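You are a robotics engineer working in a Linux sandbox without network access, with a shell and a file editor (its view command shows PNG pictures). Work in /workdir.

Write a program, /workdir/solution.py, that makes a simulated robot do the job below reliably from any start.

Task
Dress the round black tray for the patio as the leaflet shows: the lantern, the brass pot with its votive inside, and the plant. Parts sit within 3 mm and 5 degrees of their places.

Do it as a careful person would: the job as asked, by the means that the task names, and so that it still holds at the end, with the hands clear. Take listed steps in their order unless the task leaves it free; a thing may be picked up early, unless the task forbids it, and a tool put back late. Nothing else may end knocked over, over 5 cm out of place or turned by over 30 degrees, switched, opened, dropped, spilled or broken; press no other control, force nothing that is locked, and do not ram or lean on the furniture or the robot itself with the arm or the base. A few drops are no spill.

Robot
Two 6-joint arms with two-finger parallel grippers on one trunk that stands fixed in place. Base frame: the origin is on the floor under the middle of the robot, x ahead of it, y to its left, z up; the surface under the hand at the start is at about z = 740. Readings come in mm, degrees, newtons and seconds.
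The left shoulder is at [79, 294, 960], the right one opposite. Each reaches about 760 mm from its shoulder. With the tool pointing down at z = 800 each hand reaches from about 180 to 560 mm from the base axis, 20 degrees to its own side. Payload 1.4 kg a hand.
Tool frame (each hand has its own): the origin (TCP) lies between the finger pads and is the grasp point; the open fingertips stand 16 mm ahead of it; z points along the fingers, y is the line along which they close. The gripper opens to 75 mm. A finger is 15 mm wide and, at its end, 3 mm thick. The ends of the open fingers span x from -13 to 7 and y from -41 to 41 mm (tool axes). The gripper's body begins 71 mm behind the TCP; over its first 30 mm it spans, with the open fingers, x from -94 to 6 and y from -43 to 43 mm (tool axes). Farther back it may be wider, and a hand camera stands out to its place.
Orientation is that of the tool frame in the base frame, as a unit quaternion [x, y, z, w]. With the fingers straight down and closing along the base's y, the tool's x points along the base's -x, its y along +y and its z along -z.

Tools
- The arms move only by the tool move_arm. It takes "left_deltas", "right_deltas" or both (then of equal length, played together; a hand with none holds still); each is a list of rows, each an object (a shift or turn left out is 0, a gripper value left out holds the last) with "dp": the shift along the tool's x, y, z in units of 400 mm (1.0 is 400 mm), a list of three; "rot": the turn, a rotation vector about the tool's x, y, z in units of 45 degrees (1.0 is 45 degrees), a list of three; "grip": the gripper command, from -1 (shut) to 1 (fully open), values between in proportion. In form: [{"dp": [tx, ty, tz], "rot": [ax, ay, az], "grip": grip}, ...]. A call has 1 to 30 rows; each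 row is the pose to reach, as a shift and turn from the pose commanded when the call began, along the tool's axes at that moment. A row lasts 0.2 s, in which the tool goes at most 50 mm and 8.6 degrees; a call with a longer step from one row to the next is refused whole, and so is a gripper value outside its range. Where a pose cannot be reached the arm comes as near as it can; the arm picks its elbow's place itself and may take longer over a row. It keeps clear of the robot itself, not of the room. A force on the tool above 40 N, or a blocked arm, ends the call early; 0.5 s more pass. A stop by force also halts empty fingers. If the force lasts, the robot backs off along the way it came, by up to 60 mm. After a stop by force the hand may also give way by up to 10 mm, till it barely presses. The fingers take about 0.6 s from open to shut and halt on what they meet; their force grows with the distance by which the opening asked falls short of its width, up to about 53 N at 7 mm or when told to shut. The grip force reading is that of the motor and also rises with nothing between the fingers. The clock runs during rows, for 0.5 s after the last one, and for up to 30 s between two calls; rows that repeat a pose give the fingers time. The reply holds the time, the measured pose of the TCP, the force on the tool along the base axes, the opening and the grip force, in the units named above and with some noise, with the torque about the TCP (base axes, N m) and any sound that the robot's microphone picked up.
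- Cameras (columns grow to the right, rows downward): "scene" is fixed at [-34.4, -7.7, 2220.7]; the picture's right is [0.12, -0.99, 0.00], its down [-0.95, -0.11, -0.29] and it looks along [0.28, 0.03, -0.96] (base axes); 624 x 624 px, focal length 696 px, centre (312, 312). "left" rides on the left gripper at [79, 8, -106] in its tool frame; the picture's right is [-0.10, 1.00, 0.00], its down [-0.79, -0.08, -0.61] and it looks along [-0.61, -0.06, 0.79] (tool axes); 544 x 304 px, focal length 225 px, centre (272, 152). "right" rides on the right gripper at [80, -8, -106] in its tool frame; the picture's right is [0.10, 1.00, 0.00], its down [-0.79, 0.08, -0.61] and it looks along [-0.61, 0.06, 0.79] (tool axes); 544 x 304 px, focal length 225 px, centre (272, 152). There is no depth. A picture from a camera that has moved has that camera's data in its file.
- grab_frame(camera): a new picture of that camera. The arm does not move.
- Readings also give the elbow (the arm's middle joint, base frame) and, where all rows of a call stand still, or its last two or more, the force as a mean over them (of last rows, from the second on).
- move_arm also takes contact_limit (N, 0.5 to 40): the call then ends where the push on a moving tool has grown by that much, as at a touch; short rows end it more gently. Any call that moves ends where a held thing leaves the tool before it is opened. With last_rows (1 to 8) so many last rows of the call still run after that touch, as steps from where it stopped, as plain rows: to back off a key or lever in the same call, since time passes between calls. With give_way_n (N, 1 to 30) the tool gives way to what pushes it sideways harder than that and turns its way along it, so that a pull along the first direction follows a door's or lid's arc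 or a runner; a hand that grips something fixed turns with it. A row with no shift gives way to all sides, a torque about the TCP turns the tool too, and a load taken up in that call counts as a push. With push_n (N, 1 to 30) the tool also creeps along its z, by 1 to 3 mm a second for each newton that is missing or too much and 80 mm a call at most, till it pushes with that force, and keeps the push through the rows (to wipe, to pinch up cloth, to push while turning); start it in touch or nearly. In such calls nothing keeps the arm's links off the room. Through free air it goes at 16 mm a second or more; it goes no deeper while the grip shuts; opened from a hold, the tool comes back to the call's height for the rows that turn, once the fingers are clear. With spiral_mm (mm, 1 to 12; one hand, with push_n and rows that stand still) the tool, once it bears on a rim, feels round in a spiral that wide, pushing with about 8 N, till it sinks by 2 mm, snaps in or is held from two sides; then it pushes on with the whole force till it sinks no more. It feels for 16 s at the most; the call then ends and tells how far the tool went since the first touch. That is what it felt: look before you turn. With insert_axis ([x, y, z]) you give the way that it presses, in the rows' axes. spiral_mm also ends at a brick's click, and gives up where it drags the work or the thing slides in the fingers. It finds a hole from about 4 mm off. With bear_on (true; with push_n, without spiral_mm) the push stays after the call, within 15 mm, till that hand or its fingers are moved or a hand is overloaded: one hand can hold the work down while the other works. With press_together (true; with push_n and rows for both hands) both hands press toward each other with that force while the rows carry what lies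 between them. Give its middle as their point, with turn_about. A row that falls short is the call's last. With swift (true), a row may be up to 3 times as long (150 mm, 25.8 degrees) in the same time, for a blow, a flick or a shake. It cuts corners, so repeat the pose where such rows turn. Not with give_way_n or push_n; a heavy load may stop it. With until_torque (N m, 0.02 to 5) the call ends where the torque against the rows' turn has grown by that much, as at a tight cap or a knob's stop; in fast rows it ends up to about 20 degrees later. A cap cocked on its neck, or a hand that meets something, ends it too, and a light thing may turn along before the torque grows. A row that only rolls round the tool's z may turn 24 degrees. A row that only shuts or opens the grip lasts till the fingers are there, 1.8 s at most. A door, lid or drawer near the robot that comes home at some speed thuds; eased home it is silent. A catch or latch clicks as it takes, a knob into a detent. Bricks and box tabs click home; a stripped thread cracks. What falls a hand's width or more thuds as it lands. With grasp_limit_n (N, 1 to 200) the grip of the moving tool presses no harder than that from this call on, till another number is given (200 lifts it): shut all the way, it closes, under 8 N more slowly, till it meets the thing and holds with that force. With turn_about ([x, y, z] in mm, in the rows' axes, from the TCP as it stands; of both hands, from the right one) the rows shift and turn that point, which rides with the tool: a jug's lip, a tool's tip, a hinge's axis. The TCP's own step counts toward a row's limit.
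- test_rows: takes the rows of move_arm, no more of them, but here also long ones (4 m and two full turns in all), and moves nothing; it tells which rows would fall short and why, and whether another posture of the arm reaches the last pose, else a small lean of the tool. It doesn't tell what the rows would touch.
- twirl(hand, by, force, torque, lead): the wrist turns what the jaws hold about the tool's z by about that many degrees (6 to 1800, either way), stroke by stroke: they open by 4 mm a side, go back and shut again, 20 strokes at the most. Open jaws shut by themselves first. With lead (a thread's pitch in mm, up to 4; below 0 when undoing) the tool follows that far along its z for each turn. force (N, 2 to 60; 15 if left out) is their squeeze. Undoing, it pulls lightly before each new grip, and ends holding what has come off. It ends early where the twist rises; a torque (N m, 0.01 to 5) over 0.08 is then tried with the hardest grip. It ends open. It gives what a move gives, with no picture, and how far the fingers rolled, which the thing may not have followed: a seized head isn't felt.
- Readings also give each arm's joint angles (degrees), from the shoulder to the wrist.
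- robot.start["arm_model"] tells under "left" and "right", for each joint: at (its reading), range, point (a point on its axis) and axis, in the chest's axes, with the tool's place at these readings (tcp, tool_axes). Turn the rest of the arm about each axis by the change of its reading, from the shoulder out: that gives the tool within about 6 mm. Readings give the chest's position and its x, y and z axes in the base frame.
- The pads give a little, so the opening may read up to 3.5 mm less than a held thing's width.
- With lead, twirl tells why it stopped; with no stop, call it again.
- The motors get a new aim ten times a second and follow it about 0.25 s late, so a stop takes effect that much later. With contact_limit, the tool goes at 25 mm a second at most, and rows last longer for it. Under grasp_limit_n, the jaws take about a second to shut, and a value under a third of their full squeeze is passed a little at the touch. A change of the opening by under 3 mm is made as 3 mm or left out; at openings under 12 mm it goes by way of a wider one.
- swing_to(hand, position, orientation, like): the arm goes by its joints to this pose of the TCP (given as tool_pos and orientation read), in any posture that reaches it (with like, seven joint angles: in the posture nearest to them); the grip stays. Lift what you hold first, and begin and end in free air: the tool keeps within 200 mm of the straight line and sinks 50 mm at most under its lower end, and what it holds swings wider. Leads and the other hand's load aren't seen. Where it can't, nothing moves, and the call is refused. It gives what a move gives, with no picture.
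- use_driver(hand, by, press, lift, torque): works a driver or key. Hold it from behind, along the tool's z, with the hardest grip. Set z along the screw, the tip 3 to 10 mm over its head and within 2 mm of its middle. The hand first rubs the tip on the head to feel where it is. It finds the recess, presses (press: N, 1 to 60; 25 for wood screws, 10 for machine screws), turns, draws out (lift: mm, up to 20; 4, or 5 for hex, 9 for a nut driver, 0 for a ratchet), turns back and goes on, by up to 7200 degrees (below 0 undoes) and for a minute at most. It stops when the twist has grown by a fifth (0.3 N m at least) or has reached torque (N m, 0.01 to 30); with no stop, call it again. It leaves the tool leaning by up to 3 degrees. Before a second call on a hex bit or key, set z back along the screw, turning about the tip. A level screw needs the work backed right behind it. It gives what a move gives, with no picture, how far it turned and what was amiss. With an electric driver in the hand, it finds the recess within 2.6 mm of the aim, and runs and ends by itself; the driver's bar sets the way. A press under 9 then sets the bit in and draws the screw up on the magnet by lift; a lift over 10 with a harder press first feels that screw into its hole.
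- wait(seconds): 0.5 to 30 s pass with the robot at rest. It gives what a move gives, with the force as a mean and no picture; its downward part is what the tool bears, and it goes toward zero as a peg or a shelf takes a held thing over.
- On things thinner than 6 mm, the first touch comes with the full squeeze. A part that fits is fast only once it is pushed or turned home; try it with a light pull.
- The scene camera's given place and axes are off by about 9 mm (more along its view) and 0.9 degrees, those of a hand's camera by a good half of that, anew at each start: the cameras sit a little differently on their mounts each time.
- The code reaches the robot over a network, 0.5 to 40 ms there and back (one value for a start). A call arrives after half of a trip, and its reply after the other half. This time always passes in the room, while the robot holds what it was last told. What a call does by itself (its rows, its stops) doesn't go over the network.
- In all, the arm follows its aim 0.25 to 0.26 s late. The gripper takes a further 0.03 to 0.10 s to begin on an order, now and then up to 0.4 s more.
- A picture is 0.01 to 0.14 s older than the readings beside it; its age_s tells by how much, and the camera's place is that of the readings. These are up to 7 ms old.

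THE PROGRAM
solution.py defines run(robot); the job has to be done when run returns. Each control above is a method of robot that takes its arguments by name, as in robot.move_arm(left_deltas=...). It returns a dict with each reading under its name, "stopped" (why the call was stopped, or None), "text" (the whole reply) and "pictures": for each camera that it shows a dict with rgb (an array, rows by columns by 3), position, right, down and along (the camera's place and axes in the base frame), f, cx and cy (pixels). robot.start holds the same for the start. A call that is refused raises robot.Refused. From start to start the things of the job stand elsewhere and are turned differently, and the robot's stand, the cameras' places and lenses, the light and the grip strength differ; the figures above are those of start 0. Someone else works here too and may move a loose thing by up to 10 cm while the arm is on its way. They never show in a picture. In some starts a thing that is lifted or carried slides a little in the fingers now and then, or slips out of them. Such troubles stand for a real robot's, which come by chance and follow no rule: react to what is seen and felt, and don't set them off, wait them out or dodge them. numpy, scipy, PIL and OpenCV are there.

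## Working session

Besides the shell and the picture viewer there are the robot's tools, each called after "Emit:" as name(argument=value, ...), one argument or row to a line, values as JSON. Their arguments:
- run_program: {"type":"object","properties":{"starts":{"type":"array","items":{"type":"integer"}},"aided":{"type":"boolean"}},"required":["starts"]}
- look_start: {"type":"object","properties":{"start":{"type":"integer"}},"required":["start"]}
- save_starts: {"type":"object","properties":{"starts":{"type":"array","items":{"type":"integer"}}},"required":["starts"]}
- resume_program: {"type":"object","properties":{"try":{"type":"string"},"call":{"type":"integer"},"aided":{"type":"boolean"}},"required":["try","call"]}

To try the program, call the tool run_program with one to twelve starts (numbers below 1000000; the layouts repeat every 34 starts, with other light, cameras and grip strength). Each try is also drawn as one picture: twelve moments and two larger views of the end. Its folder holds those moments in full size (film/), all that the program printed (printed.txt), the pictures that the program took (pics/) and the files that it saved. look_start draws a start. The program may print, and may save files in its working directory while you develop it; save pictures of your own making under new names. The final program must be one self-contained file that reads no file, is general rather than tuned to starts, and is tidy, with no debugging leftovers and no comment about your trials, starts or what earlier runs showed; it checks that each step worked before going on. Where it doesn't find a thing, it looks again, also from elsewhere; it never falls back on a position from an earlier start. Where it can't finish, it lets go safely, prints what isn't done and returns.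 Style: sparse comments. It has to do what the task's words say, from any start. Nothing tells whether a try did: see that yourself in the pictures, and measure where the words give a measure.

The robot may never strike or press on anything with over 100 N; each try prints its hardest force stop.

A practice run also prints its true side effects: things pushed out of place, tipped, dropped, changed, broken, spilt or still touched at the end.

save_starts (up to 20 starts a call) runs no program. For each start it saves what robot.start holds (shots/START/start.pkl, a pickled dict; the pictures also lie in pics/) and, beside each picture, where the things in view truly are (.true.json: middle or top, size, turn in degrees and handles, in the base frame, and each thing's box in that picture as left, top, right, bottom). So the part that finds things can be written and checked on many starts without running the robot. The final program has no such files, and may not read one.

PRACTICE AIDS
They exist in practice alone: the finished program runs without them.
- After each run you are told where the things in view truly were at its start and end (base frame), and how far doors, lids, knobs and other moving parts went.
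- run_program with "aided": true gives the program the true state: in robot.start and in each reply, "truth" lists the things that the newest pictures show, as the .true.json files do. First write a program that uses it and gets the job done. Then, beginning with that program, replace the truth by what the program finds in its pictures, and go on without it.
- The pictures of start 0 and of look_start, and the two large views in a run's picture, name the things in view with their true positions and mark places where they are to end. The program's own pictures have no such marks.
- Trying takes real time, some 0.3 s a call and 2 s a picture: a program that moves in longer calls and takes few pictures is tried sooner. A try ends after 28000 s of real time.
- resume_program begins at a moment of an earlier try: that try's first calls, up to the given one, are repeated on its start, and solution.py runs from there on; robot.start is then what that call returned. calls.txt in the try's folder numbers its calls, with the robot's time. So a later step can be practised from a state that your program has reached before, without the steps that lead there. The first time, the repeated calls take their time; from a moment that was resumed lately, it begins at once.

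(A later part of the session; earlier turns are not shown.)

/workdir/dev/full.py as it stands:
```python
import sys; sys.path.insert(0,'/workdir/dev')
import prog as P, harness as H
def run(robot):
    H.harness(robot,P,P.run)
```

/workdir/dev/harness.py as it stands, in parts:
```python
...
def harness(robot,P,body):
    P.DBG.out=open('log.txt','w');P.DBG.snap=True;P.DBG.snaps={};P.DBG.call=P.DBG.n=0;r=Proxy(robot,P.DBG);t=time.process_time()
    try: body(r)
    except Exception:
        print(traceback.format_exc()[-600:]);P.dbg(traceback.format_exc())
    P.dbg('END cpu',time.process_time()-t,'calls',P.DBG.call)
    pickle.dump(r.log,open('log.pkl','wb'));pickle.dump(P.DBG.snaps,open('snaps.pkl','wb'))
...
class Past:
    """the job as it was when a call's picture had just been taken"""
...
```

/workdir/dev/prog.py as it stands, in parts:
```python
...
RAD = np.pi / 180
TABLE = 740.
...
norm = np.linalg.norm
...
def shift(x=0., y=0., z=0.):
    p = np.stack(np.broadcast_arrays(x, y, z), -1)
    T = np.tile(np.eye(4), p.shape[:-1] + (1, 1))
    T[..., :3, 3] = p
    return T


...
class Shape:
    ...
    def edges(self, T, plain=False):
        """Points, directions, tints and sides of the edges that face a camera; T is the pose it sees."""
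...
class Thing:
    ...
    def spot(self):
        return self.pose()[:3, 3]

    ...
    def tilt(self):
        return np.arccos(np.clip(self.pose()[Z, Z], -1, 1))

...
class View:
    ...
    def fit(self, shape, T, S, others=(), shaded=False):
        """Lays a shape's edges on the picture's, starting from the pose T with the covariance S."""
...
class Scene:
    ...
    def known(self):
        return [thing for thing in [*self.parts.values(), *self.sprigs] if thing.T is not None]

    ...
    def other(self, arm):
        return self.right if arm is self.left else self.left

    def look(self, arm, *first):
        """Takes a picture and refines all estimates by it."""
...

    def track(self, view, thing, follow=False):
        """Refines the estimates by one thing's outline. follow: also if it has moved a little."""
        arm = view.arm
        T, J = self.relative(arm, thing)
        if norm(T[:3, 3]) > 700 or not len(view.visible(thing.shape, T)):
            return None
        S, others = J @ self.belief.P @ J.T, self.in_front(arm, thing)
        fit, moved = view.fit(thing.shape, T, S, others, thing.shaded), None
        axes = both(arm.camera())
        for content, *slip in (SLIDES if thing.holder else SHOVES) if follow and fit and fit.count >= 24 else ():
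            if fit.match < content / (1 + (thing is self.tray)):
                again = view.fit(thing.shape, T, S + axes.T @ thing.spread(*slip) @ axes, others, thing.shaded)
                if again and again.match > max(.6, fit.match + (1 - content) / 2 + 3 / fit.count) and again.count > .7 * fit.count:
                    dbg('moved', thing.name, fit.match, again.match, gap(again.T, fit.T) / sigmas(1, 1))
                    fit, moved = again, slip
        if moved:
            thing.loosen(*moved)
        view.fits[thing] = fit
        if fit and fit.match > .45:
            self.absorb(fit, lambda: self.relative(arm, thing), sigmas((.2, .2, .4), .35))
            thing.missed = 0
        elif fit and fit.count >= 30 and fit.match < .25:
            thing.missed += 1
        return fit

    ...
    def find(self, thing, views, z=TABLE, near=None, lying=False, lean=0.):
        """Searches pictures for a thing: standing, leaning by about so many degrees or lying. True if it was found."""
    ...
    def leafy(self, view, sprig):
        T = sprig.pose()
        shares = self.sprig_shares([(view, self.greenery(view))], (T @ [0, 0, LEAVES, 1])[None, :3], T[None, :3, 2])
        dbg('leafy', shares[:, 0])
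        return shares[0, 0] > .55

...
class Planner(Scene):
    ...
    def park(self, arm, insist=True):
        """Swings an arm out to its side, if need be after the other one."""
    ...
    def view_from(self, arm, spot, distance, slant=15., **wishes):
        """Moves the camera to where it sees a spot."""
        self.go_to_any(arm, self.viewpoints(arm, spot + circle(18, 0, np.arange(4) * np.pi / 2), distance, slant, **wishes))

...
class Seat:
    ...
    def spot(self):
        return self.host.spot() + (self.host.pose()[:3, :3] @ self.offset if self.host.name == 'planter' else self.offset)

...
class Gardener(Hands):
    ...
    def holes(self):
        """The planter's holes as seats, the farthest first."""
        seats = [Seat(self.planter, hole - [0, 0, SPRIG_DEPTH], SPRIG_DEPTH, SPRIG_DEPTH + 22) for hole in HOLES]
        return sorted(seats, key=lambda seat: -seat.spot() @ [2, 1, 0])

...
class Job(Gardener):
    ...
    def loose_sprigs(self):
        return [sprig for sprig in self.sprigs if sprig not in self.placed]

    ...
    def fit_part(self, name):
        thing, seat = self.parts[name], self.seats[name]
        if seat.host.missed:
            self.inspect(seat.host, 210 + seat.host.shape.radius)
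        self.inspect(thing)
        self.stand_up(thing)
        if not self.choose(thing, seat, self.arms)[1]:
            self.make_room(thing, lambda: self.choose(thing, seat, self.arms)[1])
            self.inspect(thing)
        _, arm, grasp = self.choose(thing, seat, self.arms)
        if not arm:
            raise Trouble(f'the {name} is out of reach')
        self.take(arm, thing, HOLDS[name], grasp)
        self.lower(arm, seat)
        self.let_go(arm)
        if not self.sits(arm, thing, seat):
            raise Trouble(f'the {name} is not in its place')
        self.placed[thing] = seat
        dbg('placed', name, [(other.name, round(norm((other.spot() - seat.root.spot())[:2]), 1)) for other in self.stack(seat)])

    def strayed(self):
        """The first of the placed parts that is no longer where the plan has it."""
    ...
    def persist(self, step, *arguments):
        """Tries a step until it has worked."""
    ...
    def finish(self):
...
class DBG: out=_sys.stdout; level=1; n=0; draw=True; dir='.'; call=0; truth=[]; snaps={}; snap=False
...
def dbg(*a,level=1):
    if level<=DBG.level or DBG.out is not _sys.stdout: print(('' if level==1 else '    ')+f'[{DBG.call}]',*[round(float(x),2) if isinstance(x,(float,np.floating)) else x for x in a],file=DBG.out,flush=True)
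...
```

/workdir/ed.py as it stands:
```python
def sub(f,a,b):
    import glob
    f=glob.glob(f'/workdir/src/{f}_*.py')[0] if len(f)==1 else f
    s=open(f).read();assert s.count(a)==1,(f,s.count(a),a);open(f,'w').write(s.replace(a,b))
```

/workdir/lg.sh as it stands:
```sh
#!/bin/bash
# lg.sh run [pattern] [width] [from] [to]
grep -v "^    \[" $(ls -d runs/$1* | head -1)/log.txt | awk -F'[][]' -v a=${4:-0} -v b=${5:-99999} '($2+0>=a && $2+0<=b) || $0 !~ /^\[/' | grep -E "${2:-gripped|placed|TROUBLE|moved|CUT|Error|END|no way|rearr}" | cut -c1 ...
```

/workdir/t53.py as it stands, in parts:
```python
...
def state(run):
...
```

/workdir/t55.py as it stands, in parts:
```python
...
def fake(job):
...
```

```bash
cd /workdir && cat > tmp/e.py <<'E'
from ed import sub
sub('e',"def find(self, thing, views, z=TABLE, near=None, lying=False, lean=0.):","def find(self, thing, views, z=TABLE, near=None, reach=170, lying=False, lean=0.):")
sub('e',"xs, ys = xs[abs(xs - near[X]) < 170], ys[abs(ys - near[Y]) < 170]","xs, ys = xs[abs(xs - near[X]) < reach], ys[abs(ys - near[Y]) < reach]")
sub('i','''        last, thing.T = None if thing.T is None else thing.spot(), None

        def spotted(views, near=None):
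            levels''','''        last, thing.T = None if thing.T is None else thing.spot(), None
        seat = self.seats.get(thing.name)

        def spotted(views, near=None):
            if seat and seat.depth and seat.host in self.placed and self.find(thing, views, seat.spot()[Z] + 2, seat.spot(), 30, lean=3):
                return True
            levels''')
E
python tmp/e.py; PYTHONPATH=. python tmp/e.py 2>&1 | tail -1; grep -n "seat.spot()\[Z\] + 2" src/i_job.py
cat > dev/resume.py <<'E'
import sys; sys.path.insert(0,'/workdir/dev')
import prog as P, harness as H, numpy as np, pickle
def resumed(r,run,call):
    """the job of a past run, just after the picture of this call, now on the live robot"""
    job,arm,first=H.Past(run).at(call);P.DBG.call=call;P.DBG.snap=False
    job.look(arm,*first);job.robot=r;P.DBG.snap=True
    return job
def rest_of(job,only=None):
    try:
        while to_do := [name for name in job.seats if job.parts[name] not in job.placed and (only is None or name in only)]:
            job.persist(job.fit_part,to_do[0])
    except P.Trouble as t: print('Stopped',t)
    job.finish()
E
cat > solution.py <<'E'
import sys; sys.path.insert(0,'/workdir/dev')
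import prog as P, harness as H, resume as R
def body(r):
    job=R.resumed(r,'023_start106',269)
    job.parts['votive'].missed=2
    R.rest_of(job,['votive'])
def run(robot):
    H.harness(robot,P,body)
E
python build.py; cat build.py | head -30; head -3 solution.py
```

```text
AssertionError: ('/workdir/src/e_scene.py', 0, 'def find(self, thing, views, z=TABLE, near=None, lying=False, lean=0.):')
112:            if seat and seat.depth and seat.host in self.placed and self.find(thing, views, seat.spot()[Z] + 2, seat.spot(), 30, lean=3):
import ast,glob,re,sys
def source(): return ''.join(open(f).read() for f in sorted(glob.glob('/workdir/src/*.py')))
def dev():
    s=source();open('/workdir/dev/prog.py','w').write(s+'\n\n'+open('/workdir/dev/hooks.py').read())
def clean():
    s=source();lines=s.split('\n');drop=set();put={}
    def isdbg(n): return isinstance(n,ast.Expr) and isinstance(n.value,ast.Call) and getattr(n.value.func,'id','').startswith('dbg') or lines[n.lineno-1].endswith('# dbg')
    for node in ast.walk(ast.parse(s)):
        for field in ('body','orelse','finalbody'):
            body=getattr(node,field,None)
            if isinstance(body,list) and body:
                bad=[n for n in body if isdbg(n)]
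                for n in bad: drop|=set(range(n.lineno-1,n.end_lineno))
                if len(bad)==len(body): put[body[0].lineno-1]=' '*body[0].col_offset+'continue'
                if isinstance(node,ast.ExceptHandler) and node.name and not any(isinstance(x,ast.Name) and x.id==node.name for n in body if n not in bad for x in ast.walk(n)):
                    put[node.lineno-1]=lines[node.lineno-1].replace(' as '+node.name,'')
    out='\n'.join(put.get(k,l) for k,l in enumerate(lines) if k not in drop or k in put)
    assert 'dbg' not in out,[l for l in out.split('\n') if 'dbg' in l]
    compile(out,'solution.py','exec')
    return out
if __name__=='__main__':
    dev();open('/workdir/dev/final.py','w').write(clean())
    if 'final' in sys.argv: open('/workdir/solution.py','w').write(clean())
    if 'dev' in sys.argv: open('/workdir/solution.py','w').write(open('/workdir/dev/full.py').read())
import sys; sys.path.insert(0,'/workdir/dev')
import prog as P, harness as H, resume as R
def body(r):
```

Emit:
resume_program(
  try="023_start106",
  call=269,
  aided=true,
)

```text
start 106: the program ran to its end; ended at 694 s after 83 calls; force stops 0; side effects: none; picture: runs/024_start106/film.png
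truly, at the start (base frame, mm): round tray middle [474.0, -41.0, 750.0], turned -95.0 degrees; lantern base middle [351.0, 216.0, 754.0], turned 90.0 degrees; battery candle middle [460.0, 206.0, 785.0], turned 110.0 degrees; lattice sleeve middle [662.0, 261.0, 815.0], turned -117.0 degrees; lantern lid middle [365.0, 397.0, 761.0], turned -104.0 degrees; brass pot middle [301.0, -309.0, 771.0], turned -88.0 degrees; scented votive middle [491.0, 280.0, 762.0], turned 133.0 degrees; pot lid middle [332.0, -474.0, 762.0], turned 18.0 degrees; round planter middle [490.0, -305.0, 789.0], turned -87.0 degrees; boxwood sprig middle [515.0, -485.0, 803.0], turned -47.0 degrees; boxwood sprig middle [632.0, -304.0, 762.0], turned -153.0 degrees; boxwood sprig middle [690.0, -458.0, 763.0], turned 174.0 degrees; boxwood sprig middle [628.0, -519.0, 763.0], turned -17.0 degrees; face panel middle [380.0, -720.0, 756.0], turned -90.0 degrees; sprig block middle [507.0, -465.0, 760.0], turned -86.0 degrees; panel rest middle [380.0, -720.0, 746.0], turned -90.0 degrees
truly, at the end (base frame, mm): round tray middle [474.0, -41.0, 750.0], turned -95.0 degrees; lantern base middle [543.0, 8.0, 759.0], turned 80.0 degrees; battery candle middle [460.0, 206.0, 785.0], turned 110.0 degrees; lattice sleeve middle [662.0, 261.0, 815.0], turned -117.0 degrees; lantern lid middle [365.0, 397.0, 761.0], turned -104.0 degrees; brass pot middle [396.0, -5.0, 776.0], turned -50.0 degrees; scented votive middle [396.0, -5.0, 772.0], turned 140.0 degrees; pot lid middle [332.0, -474.0, 762.0], turned 18.0 degrees; round planter middle [481.0, -126.0, 794.0], turned -90.0 degrees; boxwood sprig middle [515.0, -485.0, 803.0], turned -47.0 degrees; boxwood sprig middle [632.0, -304.0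, 762.0], turned -153.0 degrees; boxwood sprig middle [690.0, -458.0, 763.0], turned 174.0 degrees; boxwood sprig middle [628.0, -519.0, 763.0], turned -17.0 degrees; time plate middle [420.0, 595.0, 758.0], turned -90.0 degrees; face panel middle [380.0, -720.0, 756.0], turned -90.0 degrees; panel rest middle [380.0, -720.0, 746.0], turned -90.0 degrees
Not in place: candle, sleeve, pot lid, lantern lid, sprig, sprig, sprig, sprig.
```

```bash
cd /workdir; ./lg.sh 024 "gripped|placed|TROUBLE|moved|CUT|Error|END|no way|stand up|find|lifted|over|true" 170 | head -70
```

```text
[269]      | votive true [434 436 760] t90 y-178 err [104.1 -47.3 115.1] t0.5
[273] find votive False 0
[273] find votive False 0
[273] find votive False 0
[273] find votive [438.58 414.03 760.12] 2.0
[280] find votive [437.18 414.4  759.72] 92.0
[282]      | votive true [434 436 760] t90 y-178 err [ 2.6  0.1 -0.4] t90.1
[282] stand up votive left 12.26 75.0
[284]      | votive true [434 436 760] t90 y-178 err [2.8 0.6 0.1] t90.0
[286]      | votive true [434 436 760] t90 y-178 err [2.9 0.7 0.3] t89.9
[288]      | votive true [434 436 760] t90 y-178 err [2.9 0.6 0.4] t90.1
[290] gripped votive 39.2
[291]      | votive true [433 436 760] t90 y-178 err [4.1 0.3 1.6] t92.8
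[293]      | votive true [434 436 784] t90 y-178 err [4.1 1.2 1.6] t93.1
[293] lifted votive 39.2 [-0.84 -0.   -2.4   0.12  3.    0.17]
[296]      | votive true [349 211 784] t87 y-27 err [2.3 1.7 1. ] t89.8
[300]      | votive true [347 210 760] t90 y-29 err [2.8 1.4 1. ] t92.9
[302]      | votive true [347 210 760] t90 y-29 err [2.4 1.2 0.7] t92.8
[302] stand up votive left 2.54 42.0
[305]      | votive true [347 210 760] t90 y-29 err [2.2 0.6 0.1] t91.2
[307]      | votive true [347 210 760] t90 y-29 err [ 2.1  0.6 -0. ] t91.0
[309]      | votive true [347 210 760] t90 y-29 err [ 2.1  0.5 -0.1] t91.0
[312] gripped votive 38.8
[313]      | votive true [345 211 760] t90 y-29 err [2.8 0.7 0. ] t91.2
[315]      | votive true [347 210 785] t90 y-29 err [ 2.   0.3 -0.9] t89.6
[315] lifted votive 38.8 [ 0.41 -0.03  1.57  0.16  1.45 -0.22]
[319]      | votive true [530 387 783] t1 y-166 err [3.3 0.  2. ] t1.4
[323]      | votive true [533 390 762] t0 y-166 err [3.8 0.2 1.3] t0.1
[325]      | votive true [533 390 762] t0 y-166 err [3.4 0.2 1.6] t0.1
[327]      | votive true [533 390 762] t0 y-166 err [3.2 0.3 1.6] t0.1
[329]      | votive true [533 390 762] t0 y-166 err [3.1 0.3 1.4] t0.2
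[331]      | votive true [533 390 762] t0 y-166 err [3.1 0.3 1.3] t0.2
[333] gripped votive 39.2
[334]      | votive true [533 390 762] t0 y-166 err [3.2 0.4 0.5] t0.9
[336]      | votive true [532 390 784] t0 y-166 err [2.6 0.5 0.7] t1.4
[336] lifted votive 39.2 [-2.28  0.06 -0.95  0.12  0.61  0.6 ]
[339]      | pot true [396  -5 776] t0 y-50 err [ 1.5  0.4 -0.3] t0.1 | votive true [395  -4 843] t1 y140 err [ 1.9  1.1 -0.5] t0.4
[341]      | pot true [396  -5 776] t0 y-50 err [ 1.6  0.3 -0.4] t0.1 | votive true [396  -5 794] t1 y140 err [ 0.9  1.7 -0.3] t0.8
[341] over votive [-0.87  1.62 22.08] 0.83
[343]      | pot true [396  -5 776] t0 y-50 err [ 1.7  0.2 -0.4] t0.1 | votive true [396  -6 786] t2 y140 err [ 1.2  1.6 -1.1] t0.3
[343] over votive [-0.5   0.37 13.34] 0.25
[345]      | pot true [396  -5 776] t0 y-50 err [ 2.   0.4 -0.5] t0.1 | votive true [395  -5 773] t2 y140 err [ 1.8  1.3 -1.4] t0.2
[345] over votive [-1.16  0.8   0.04] 0.2
[348]      | pot true [396  -5 776] t0 y-50 err [ 1.9  0.4 -0.5] t0.1 | votive true [396  -5 772] t0 y140 err [0.9 1.1 0.8] t0.2
[350]      | pot true [396  -5 776] t0 y-50 err [ 1.8  0.5 -0.5] t0.1 | votive true [396  -5 772] t0 y140 err [1.2 0.7 0.6] t0.1
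[350] over votive [-0.5   0.22  1.11] 0.09
[350] placed votive [('pot', np.float64(0.2)), ('votive', np.float64(0.7))]
[352] END cpu 13.86 calls 352
```

View /workdir/runs/024_start106/film.png

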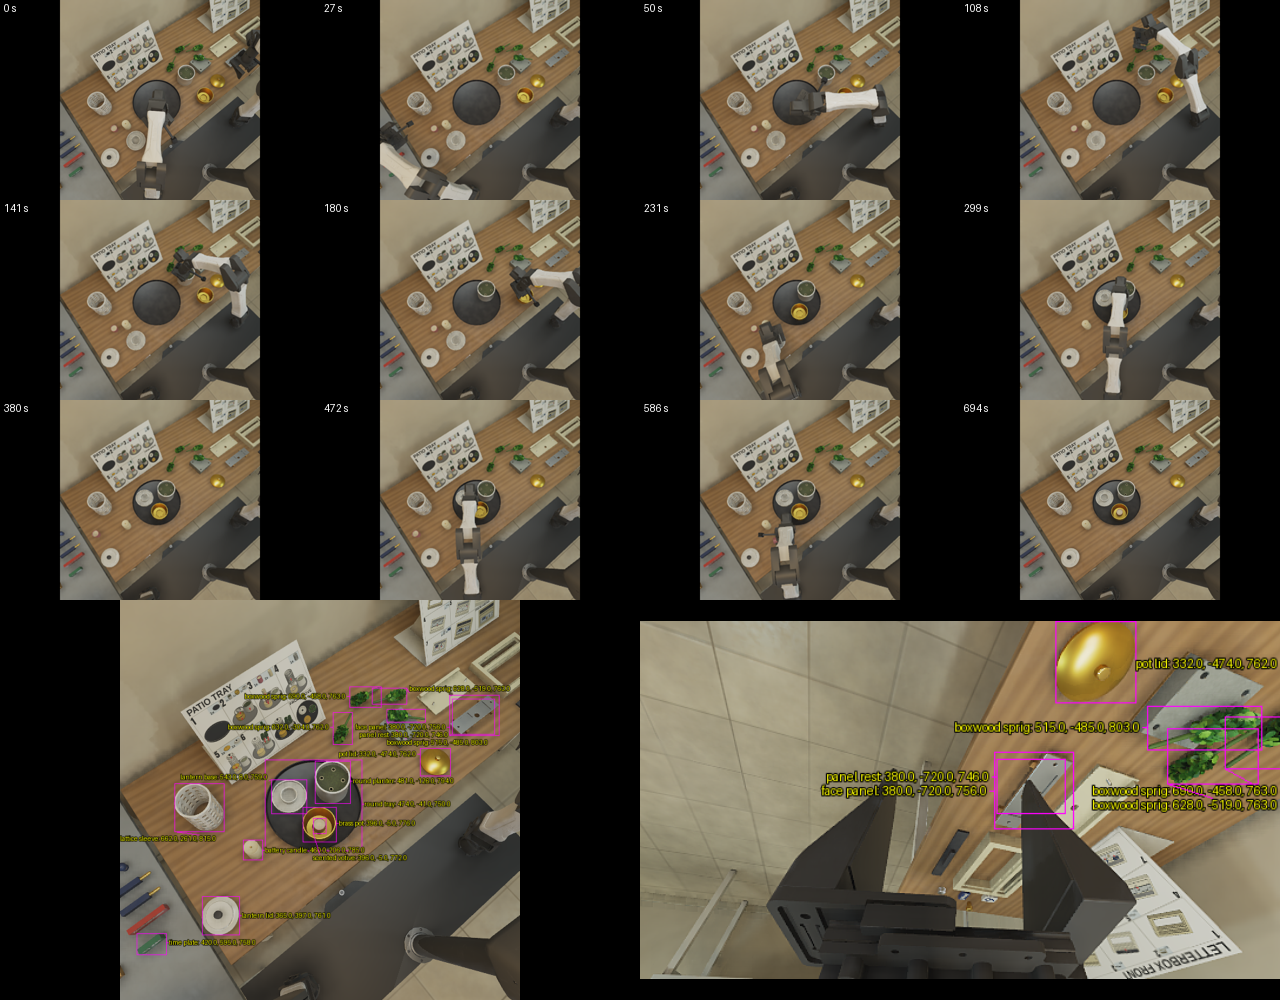

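```bash
cd /workdir && cat > tmp/e.py <<'E'
from ed import sub
sub('i','''    def dress(self):
        self.persist(self.explore)
        redone = 0
        while to_do := [name for name in self.seats if self.parts[name] not in self.placed]:
            self.persist(self.fit_part, to_do[0])
            if redone < 4 and (thing := self.strayed()):
                dbg('UNSTACK', thing.name)
                self.unstack(thing)
                redone += 1
        for sprig in self.sprigs:
            sprig.missed = 1
        for seat in self.holes():
            self.persist(self.fit_sprig, seat)
''','''    def fit_parts(self):
        while to_do := [name for name in self.seats if self.parts[name] not in self.placed]:
            self.persist(self.fit_part, to_do[0])
            self.undo_strays()

    def fit_sprigs(self):
        for sprig in self.loose_sprigs():
            sprig.missed = 1
        for seat in self.holes():
            if all(norm(seat.spot() - taken.spot()) > 20 for taken in self.placed.values()):
                self.persist(self.fit_sprig, seat)

    def review(self):
        """Looks over the finished tray. A sprig that does not show no longer counts as placed."""
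        views = []
        for arm in self.arms:
            self.park(self.other(arm))
            self.view_from(arm, self.tray.spot() + [0, 0, 90], 300, 10, row=95, through=self.known())
            views.append(self.look(arm, self.tray, self.parts['lantern lid'], self.parts['pot lid']))
        for sprig in self.sprigs:
            if not any(self.leafy(view, sprig) for view in views):
                self.placed.pop(sprig, None)
        dbg('review', [(thing.name, round(float(norm((thing.spot() - seat.root.spot())[:2])), 1), thing.missed) for thing, seat in self.placed.items()])

    def left_over(self):
        things = [self.parts[name] for name in self.seats] + self.sprigs
        return [thing.name for thing in things if thing not in self.placed or self.strayed(thing)]

    def dress(self):
        self.persist(self.explore)
        for last_round in False, True:
            self.fit_parts()
            self.fit_sprigs()
            self.persist(self.review)
            if last_round or not self.left_over():
                return
            self.undo_strays()
''')
sub('i','''        missing = [name for name in self.seats if self.parts[name] not in self.placed] + ['sprig' for sprig in self.sprigs if sprig not in self.placed]
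''','''        missing = self.left_over()
''')
sub('i','''    def strayed(self):
        """The first of the placed parts that is no longer where the plan has it."""
        for thing, seat in self.placed.items():
            if thing.missed > 2 and thing not in self.sprigs:
                self.persist(self.inspect, thing, 260)
            off = thing.spot() - seat.root.spot()
            if thing not in self.sprigs and (norm(off[:2]) > 2.8 or thing.tilt() > 4 * RAD):
                return thing

    def unstack(self, lowest):
        """Takes off what has been placed over a part, so that it can be set anew."""
        stack = self.stack(self.placed[lowest])
        for thing in stack[:stack.index(lowest):-1]:
            del self.placed[thing]
            self.persist(self.put_aside, thing, lowest)
        del self.placed[lowest]
''','''    def strayed(self, thing):
        """Whether a part that has been placed is no longer where the plan has it."""
        if thing.T is None:
            return True
        off = thing.spot() - self.placed[thing].root.spot()
        return thing not in self.sprigs and (norm(off[:2]) > 2.8 or thing.tilt() > 4 * RAD)

    def undo_strays(self):
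        """Frees the first part that has strayed of what stands over it, so that it is set anew."""
        planted = len(self.loose_sprigs()) < len(self.sprigs)
        for lowest, seat in self.placed.items():
            if lowest in self.sprigs or lowest is self.planter and planted or not self.redos_left:
                continue
            stack = self.stack(seat)
            if lowest.missed > 2 and lowest is stack[-1]:
                self.persist(self.inspect, lowest, 260)
            if self.strayed(lowest):
                dbg('UNSTACK', lowest.name)
                self.redos_left -= 1
                for thing in stack[:stack.index(lowest):-1]:
                    del self.placed[thing]
                    self.persist(self.put_aside, thing, lowest)
                del self.placed[lowest]
                return
''')
sub('i','''        right, front, back = (Seat''','''        self.redos_left = 4
        right, front, back = (Seat''')
E
PYTHONPATH=. python tmp/e.py && python build.py dev && cat t53.py | head -30; cat acc.py
```

```text
# offline: reachability of detected sprigs once the rigid parts are placed
import sys,pickle,os;sys.path.insert(0,'/workdir/dev')
import build;build.dev()
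from prog import *
import harness as H,t48
DBG.level=0;DBG.draw=False
def state(run):
    f=f'tmp/state_{run}.pkl'
    if not os.path.exists(f):
        if run.startswith('019'):
            job,views,truth=t48.load(run);job.find_sprigs(views,job.sprigs)
        else:
            p=H.Past(run);job=p.at(max(p.snaps))[0]
        pickle.dump(({n:t.T for n,t in job.parts.items()},[s.T for s in job.sprigs],[a.error for a in job.arms]),open(f,'wb'))
    parts,sprigs,errs=pickle.load(open(f,'rb'))
    class R: start=pickle.load(open('shots/0/start.pkl','rb'))
    job=Job(R)
    for n,T in parts.items(): job.parts[n].T=T
    for s,T in zip(job.sprigs,sprigs): s.T=T
    for a,e in zip(job.arms,errs): a.error=e;a.q=PARKED*[a.side,1,1,1,1,1]
    for n,s in job.seats.items(): job.parts[n].T=shift(*s.spot());job.placed[job.parts[n]]=s
    return job
if __name__=='__main__':
  for run in sys.argv[1:]:
    job=state(run);arm=job.right;o=run[4:]
    left=[s for s in job.sprigs if s.T is not None]
    for seat in job.holes():
        if not left: break
        c=[(job.choose(s,seat,[arm])[0],s) for s in left];cost,s=min(c,key=lambda x:x[0]);how='d'
        if cost>7:
# final accuracy of aided runs: truth vs plan, and estimate vs truth
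import sys,glob,pickle;sys.path.insert(0,'/workdir/dev')
import numpy as np,prog as P,harness as H
plan={'planter':-85,'pot':155,'lantern base':35,'votive':155,'candle':35,'sleeve':35,'pot lid':155,'lantern lid':35}
E=[];TT=[]
for d in sorted(sum((glob.glob(f'runs/{a}*') for a in sys.argv[1:]),[])):
    try: p=H.Past(d[5:])
    except Exception: continue
    last={}
    for n,k,r in p.log:
        for t in r.get('truth') or []:
            last[t['name']]=t
    job=pickle.loads(p.snaps[max(p.snaps)])[0]
    tray=np.array(last['round tray']['centre'][:2]);s='';row=[];tr=[]
    for n,a in plan.items():
        t=[v for k,v in last.items() if k.endswith(n)][0];th=job.parts[n]
        if th not in job.placed: row.append([np.nan]*2);tr.append([np.nan]*2);s+='      -      ';continue
        true=np.array(t['centre'][:2])-tray;est=(th.spot()-job.tray.spot())[:2]
        e=true-P.circle(85,0,np.array(a*P.RAD))[:2];row.append(est-true);tr.append(e)
        s+=' %4.1f(%4.1f)  '%(np.hypot(*e),np.hypot(*(est-P.circle(85,0,np.array(a*P.RAD))[:2])))
    E.append(row);TT.append(tr);print(d[5:],s)
E=np.array(E);TT=np.array(TT);np.set_printoptions(precision=2,suppress=True,linewidth=150)
print(list(plan));print('est-true mean\n',np.nanmean(E,0).T);print('sd\n',np.nanstd(E,0).T);print('true-plan mean\n',np.nanmean(TT,0).T);print('sd\n',np.nanstd(TT,0).T)
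```

```bash
cd /workdir && cat > tmp/e.py <<'E'
from ed import sub
sub('e','''        elif fit and fit.count >= 30 and fit.match < .25:
''','''        elif fit and fit.count >= 30 and fit.match < .25 and not self.covered(thing):
''')
sub('e','''    def track(self, view, thing, follow=False):''','''    def covered(self, thing):
        """Whether a part as wide as it stands or hangs close over it, and shades its edges."""
        offsets = [other.spot() - thing.spot() for other in self.parts.values()
                   if other is not thing and other.T is not None and -8 < other.shape.radius - thing.shape.radius < 40]
        return not thing.holder and any(norm(off[:2]) < 20 and -2 < off[Z] < thing.shape.height + 12 for off in offsets)

    def track(self, view, thing, follow=False):''')
sub('i','''        if seat.host.missed:
''','''        if seat.host.missed and not self.covered(seat.host):
''')
sub('i','''            stack = self.stack(seat)
            if lowest.missed > 2 and lowest is stack[-1]:
                self.persist(self.inspect, lowest, 260)
            if self.strayed(lowest):
                dbg('UNSTACK', lowest.name)
                self.redos_left -= 1
''','''            if lowest.missed > 2 and not self.covered(lowest):
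                self.persist(self.inspect, lowest, 260)
            if self.strayed(lowest):
                dbg('UNSTACK', lowest.name)
                self.redos_left -= 1
                stack = self.stack(seat)
''')
E
PYTHONPATH=. python tmp/e.py && python build.py dev && cat > t73.py <<'E'
# offline: review() with the kinematic stand-in
from t55 import *
for run in sys.argv[1:]:
    job=fake(state(run))
    for s,seat in zip(job.sprigs,job.holes()): s.T=shift(*seat.spot());job.placed[s]=seat
    job.review();job.undo_strays();job.fit_sprigs();job.finish();print(run,job.calls,[n for n,t in job.parts.items() if t.T is not None and job.covered(t)])
E
python t73.py 019_start14 019_start23 019_start8 019_start3 019_start33 019_start4 019_start6; head -3 solution.py
```

```text
The tray is dressed.
019_start14 6 ['lantern base', 'candle', 'sleeve', 'pot', 'votive']
The tray is dressed.
019_start23 8 ['lantern base', 'candle', 'sleeve', 'pot', 'votive']
The tray is dressed.
019_start8 6 ['lantern base', 'candle', 'sleeve', 'pot', 'votive']
The tray is dressed.
019_start3 6 ['lantern base', 'candle', 'sleeve', 'pot', 'votive']
The tray is dressed.
019_start33 8 ['lantern base', 'candle', 'sleeve', 'pot', 'votive']
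The tray is dressed.
019_start4 6 ['lantern base', 'candle', 'sleeve', 'pot', 'votive']
The tray is dressed.
019_start6 6 ['lantern base', 'candle', 'sleeve', 'pot', 'votive']
import sys; sys.path.insert(0,'/workdir/dev')
import prog as P, harness as H
def run(robot):
```

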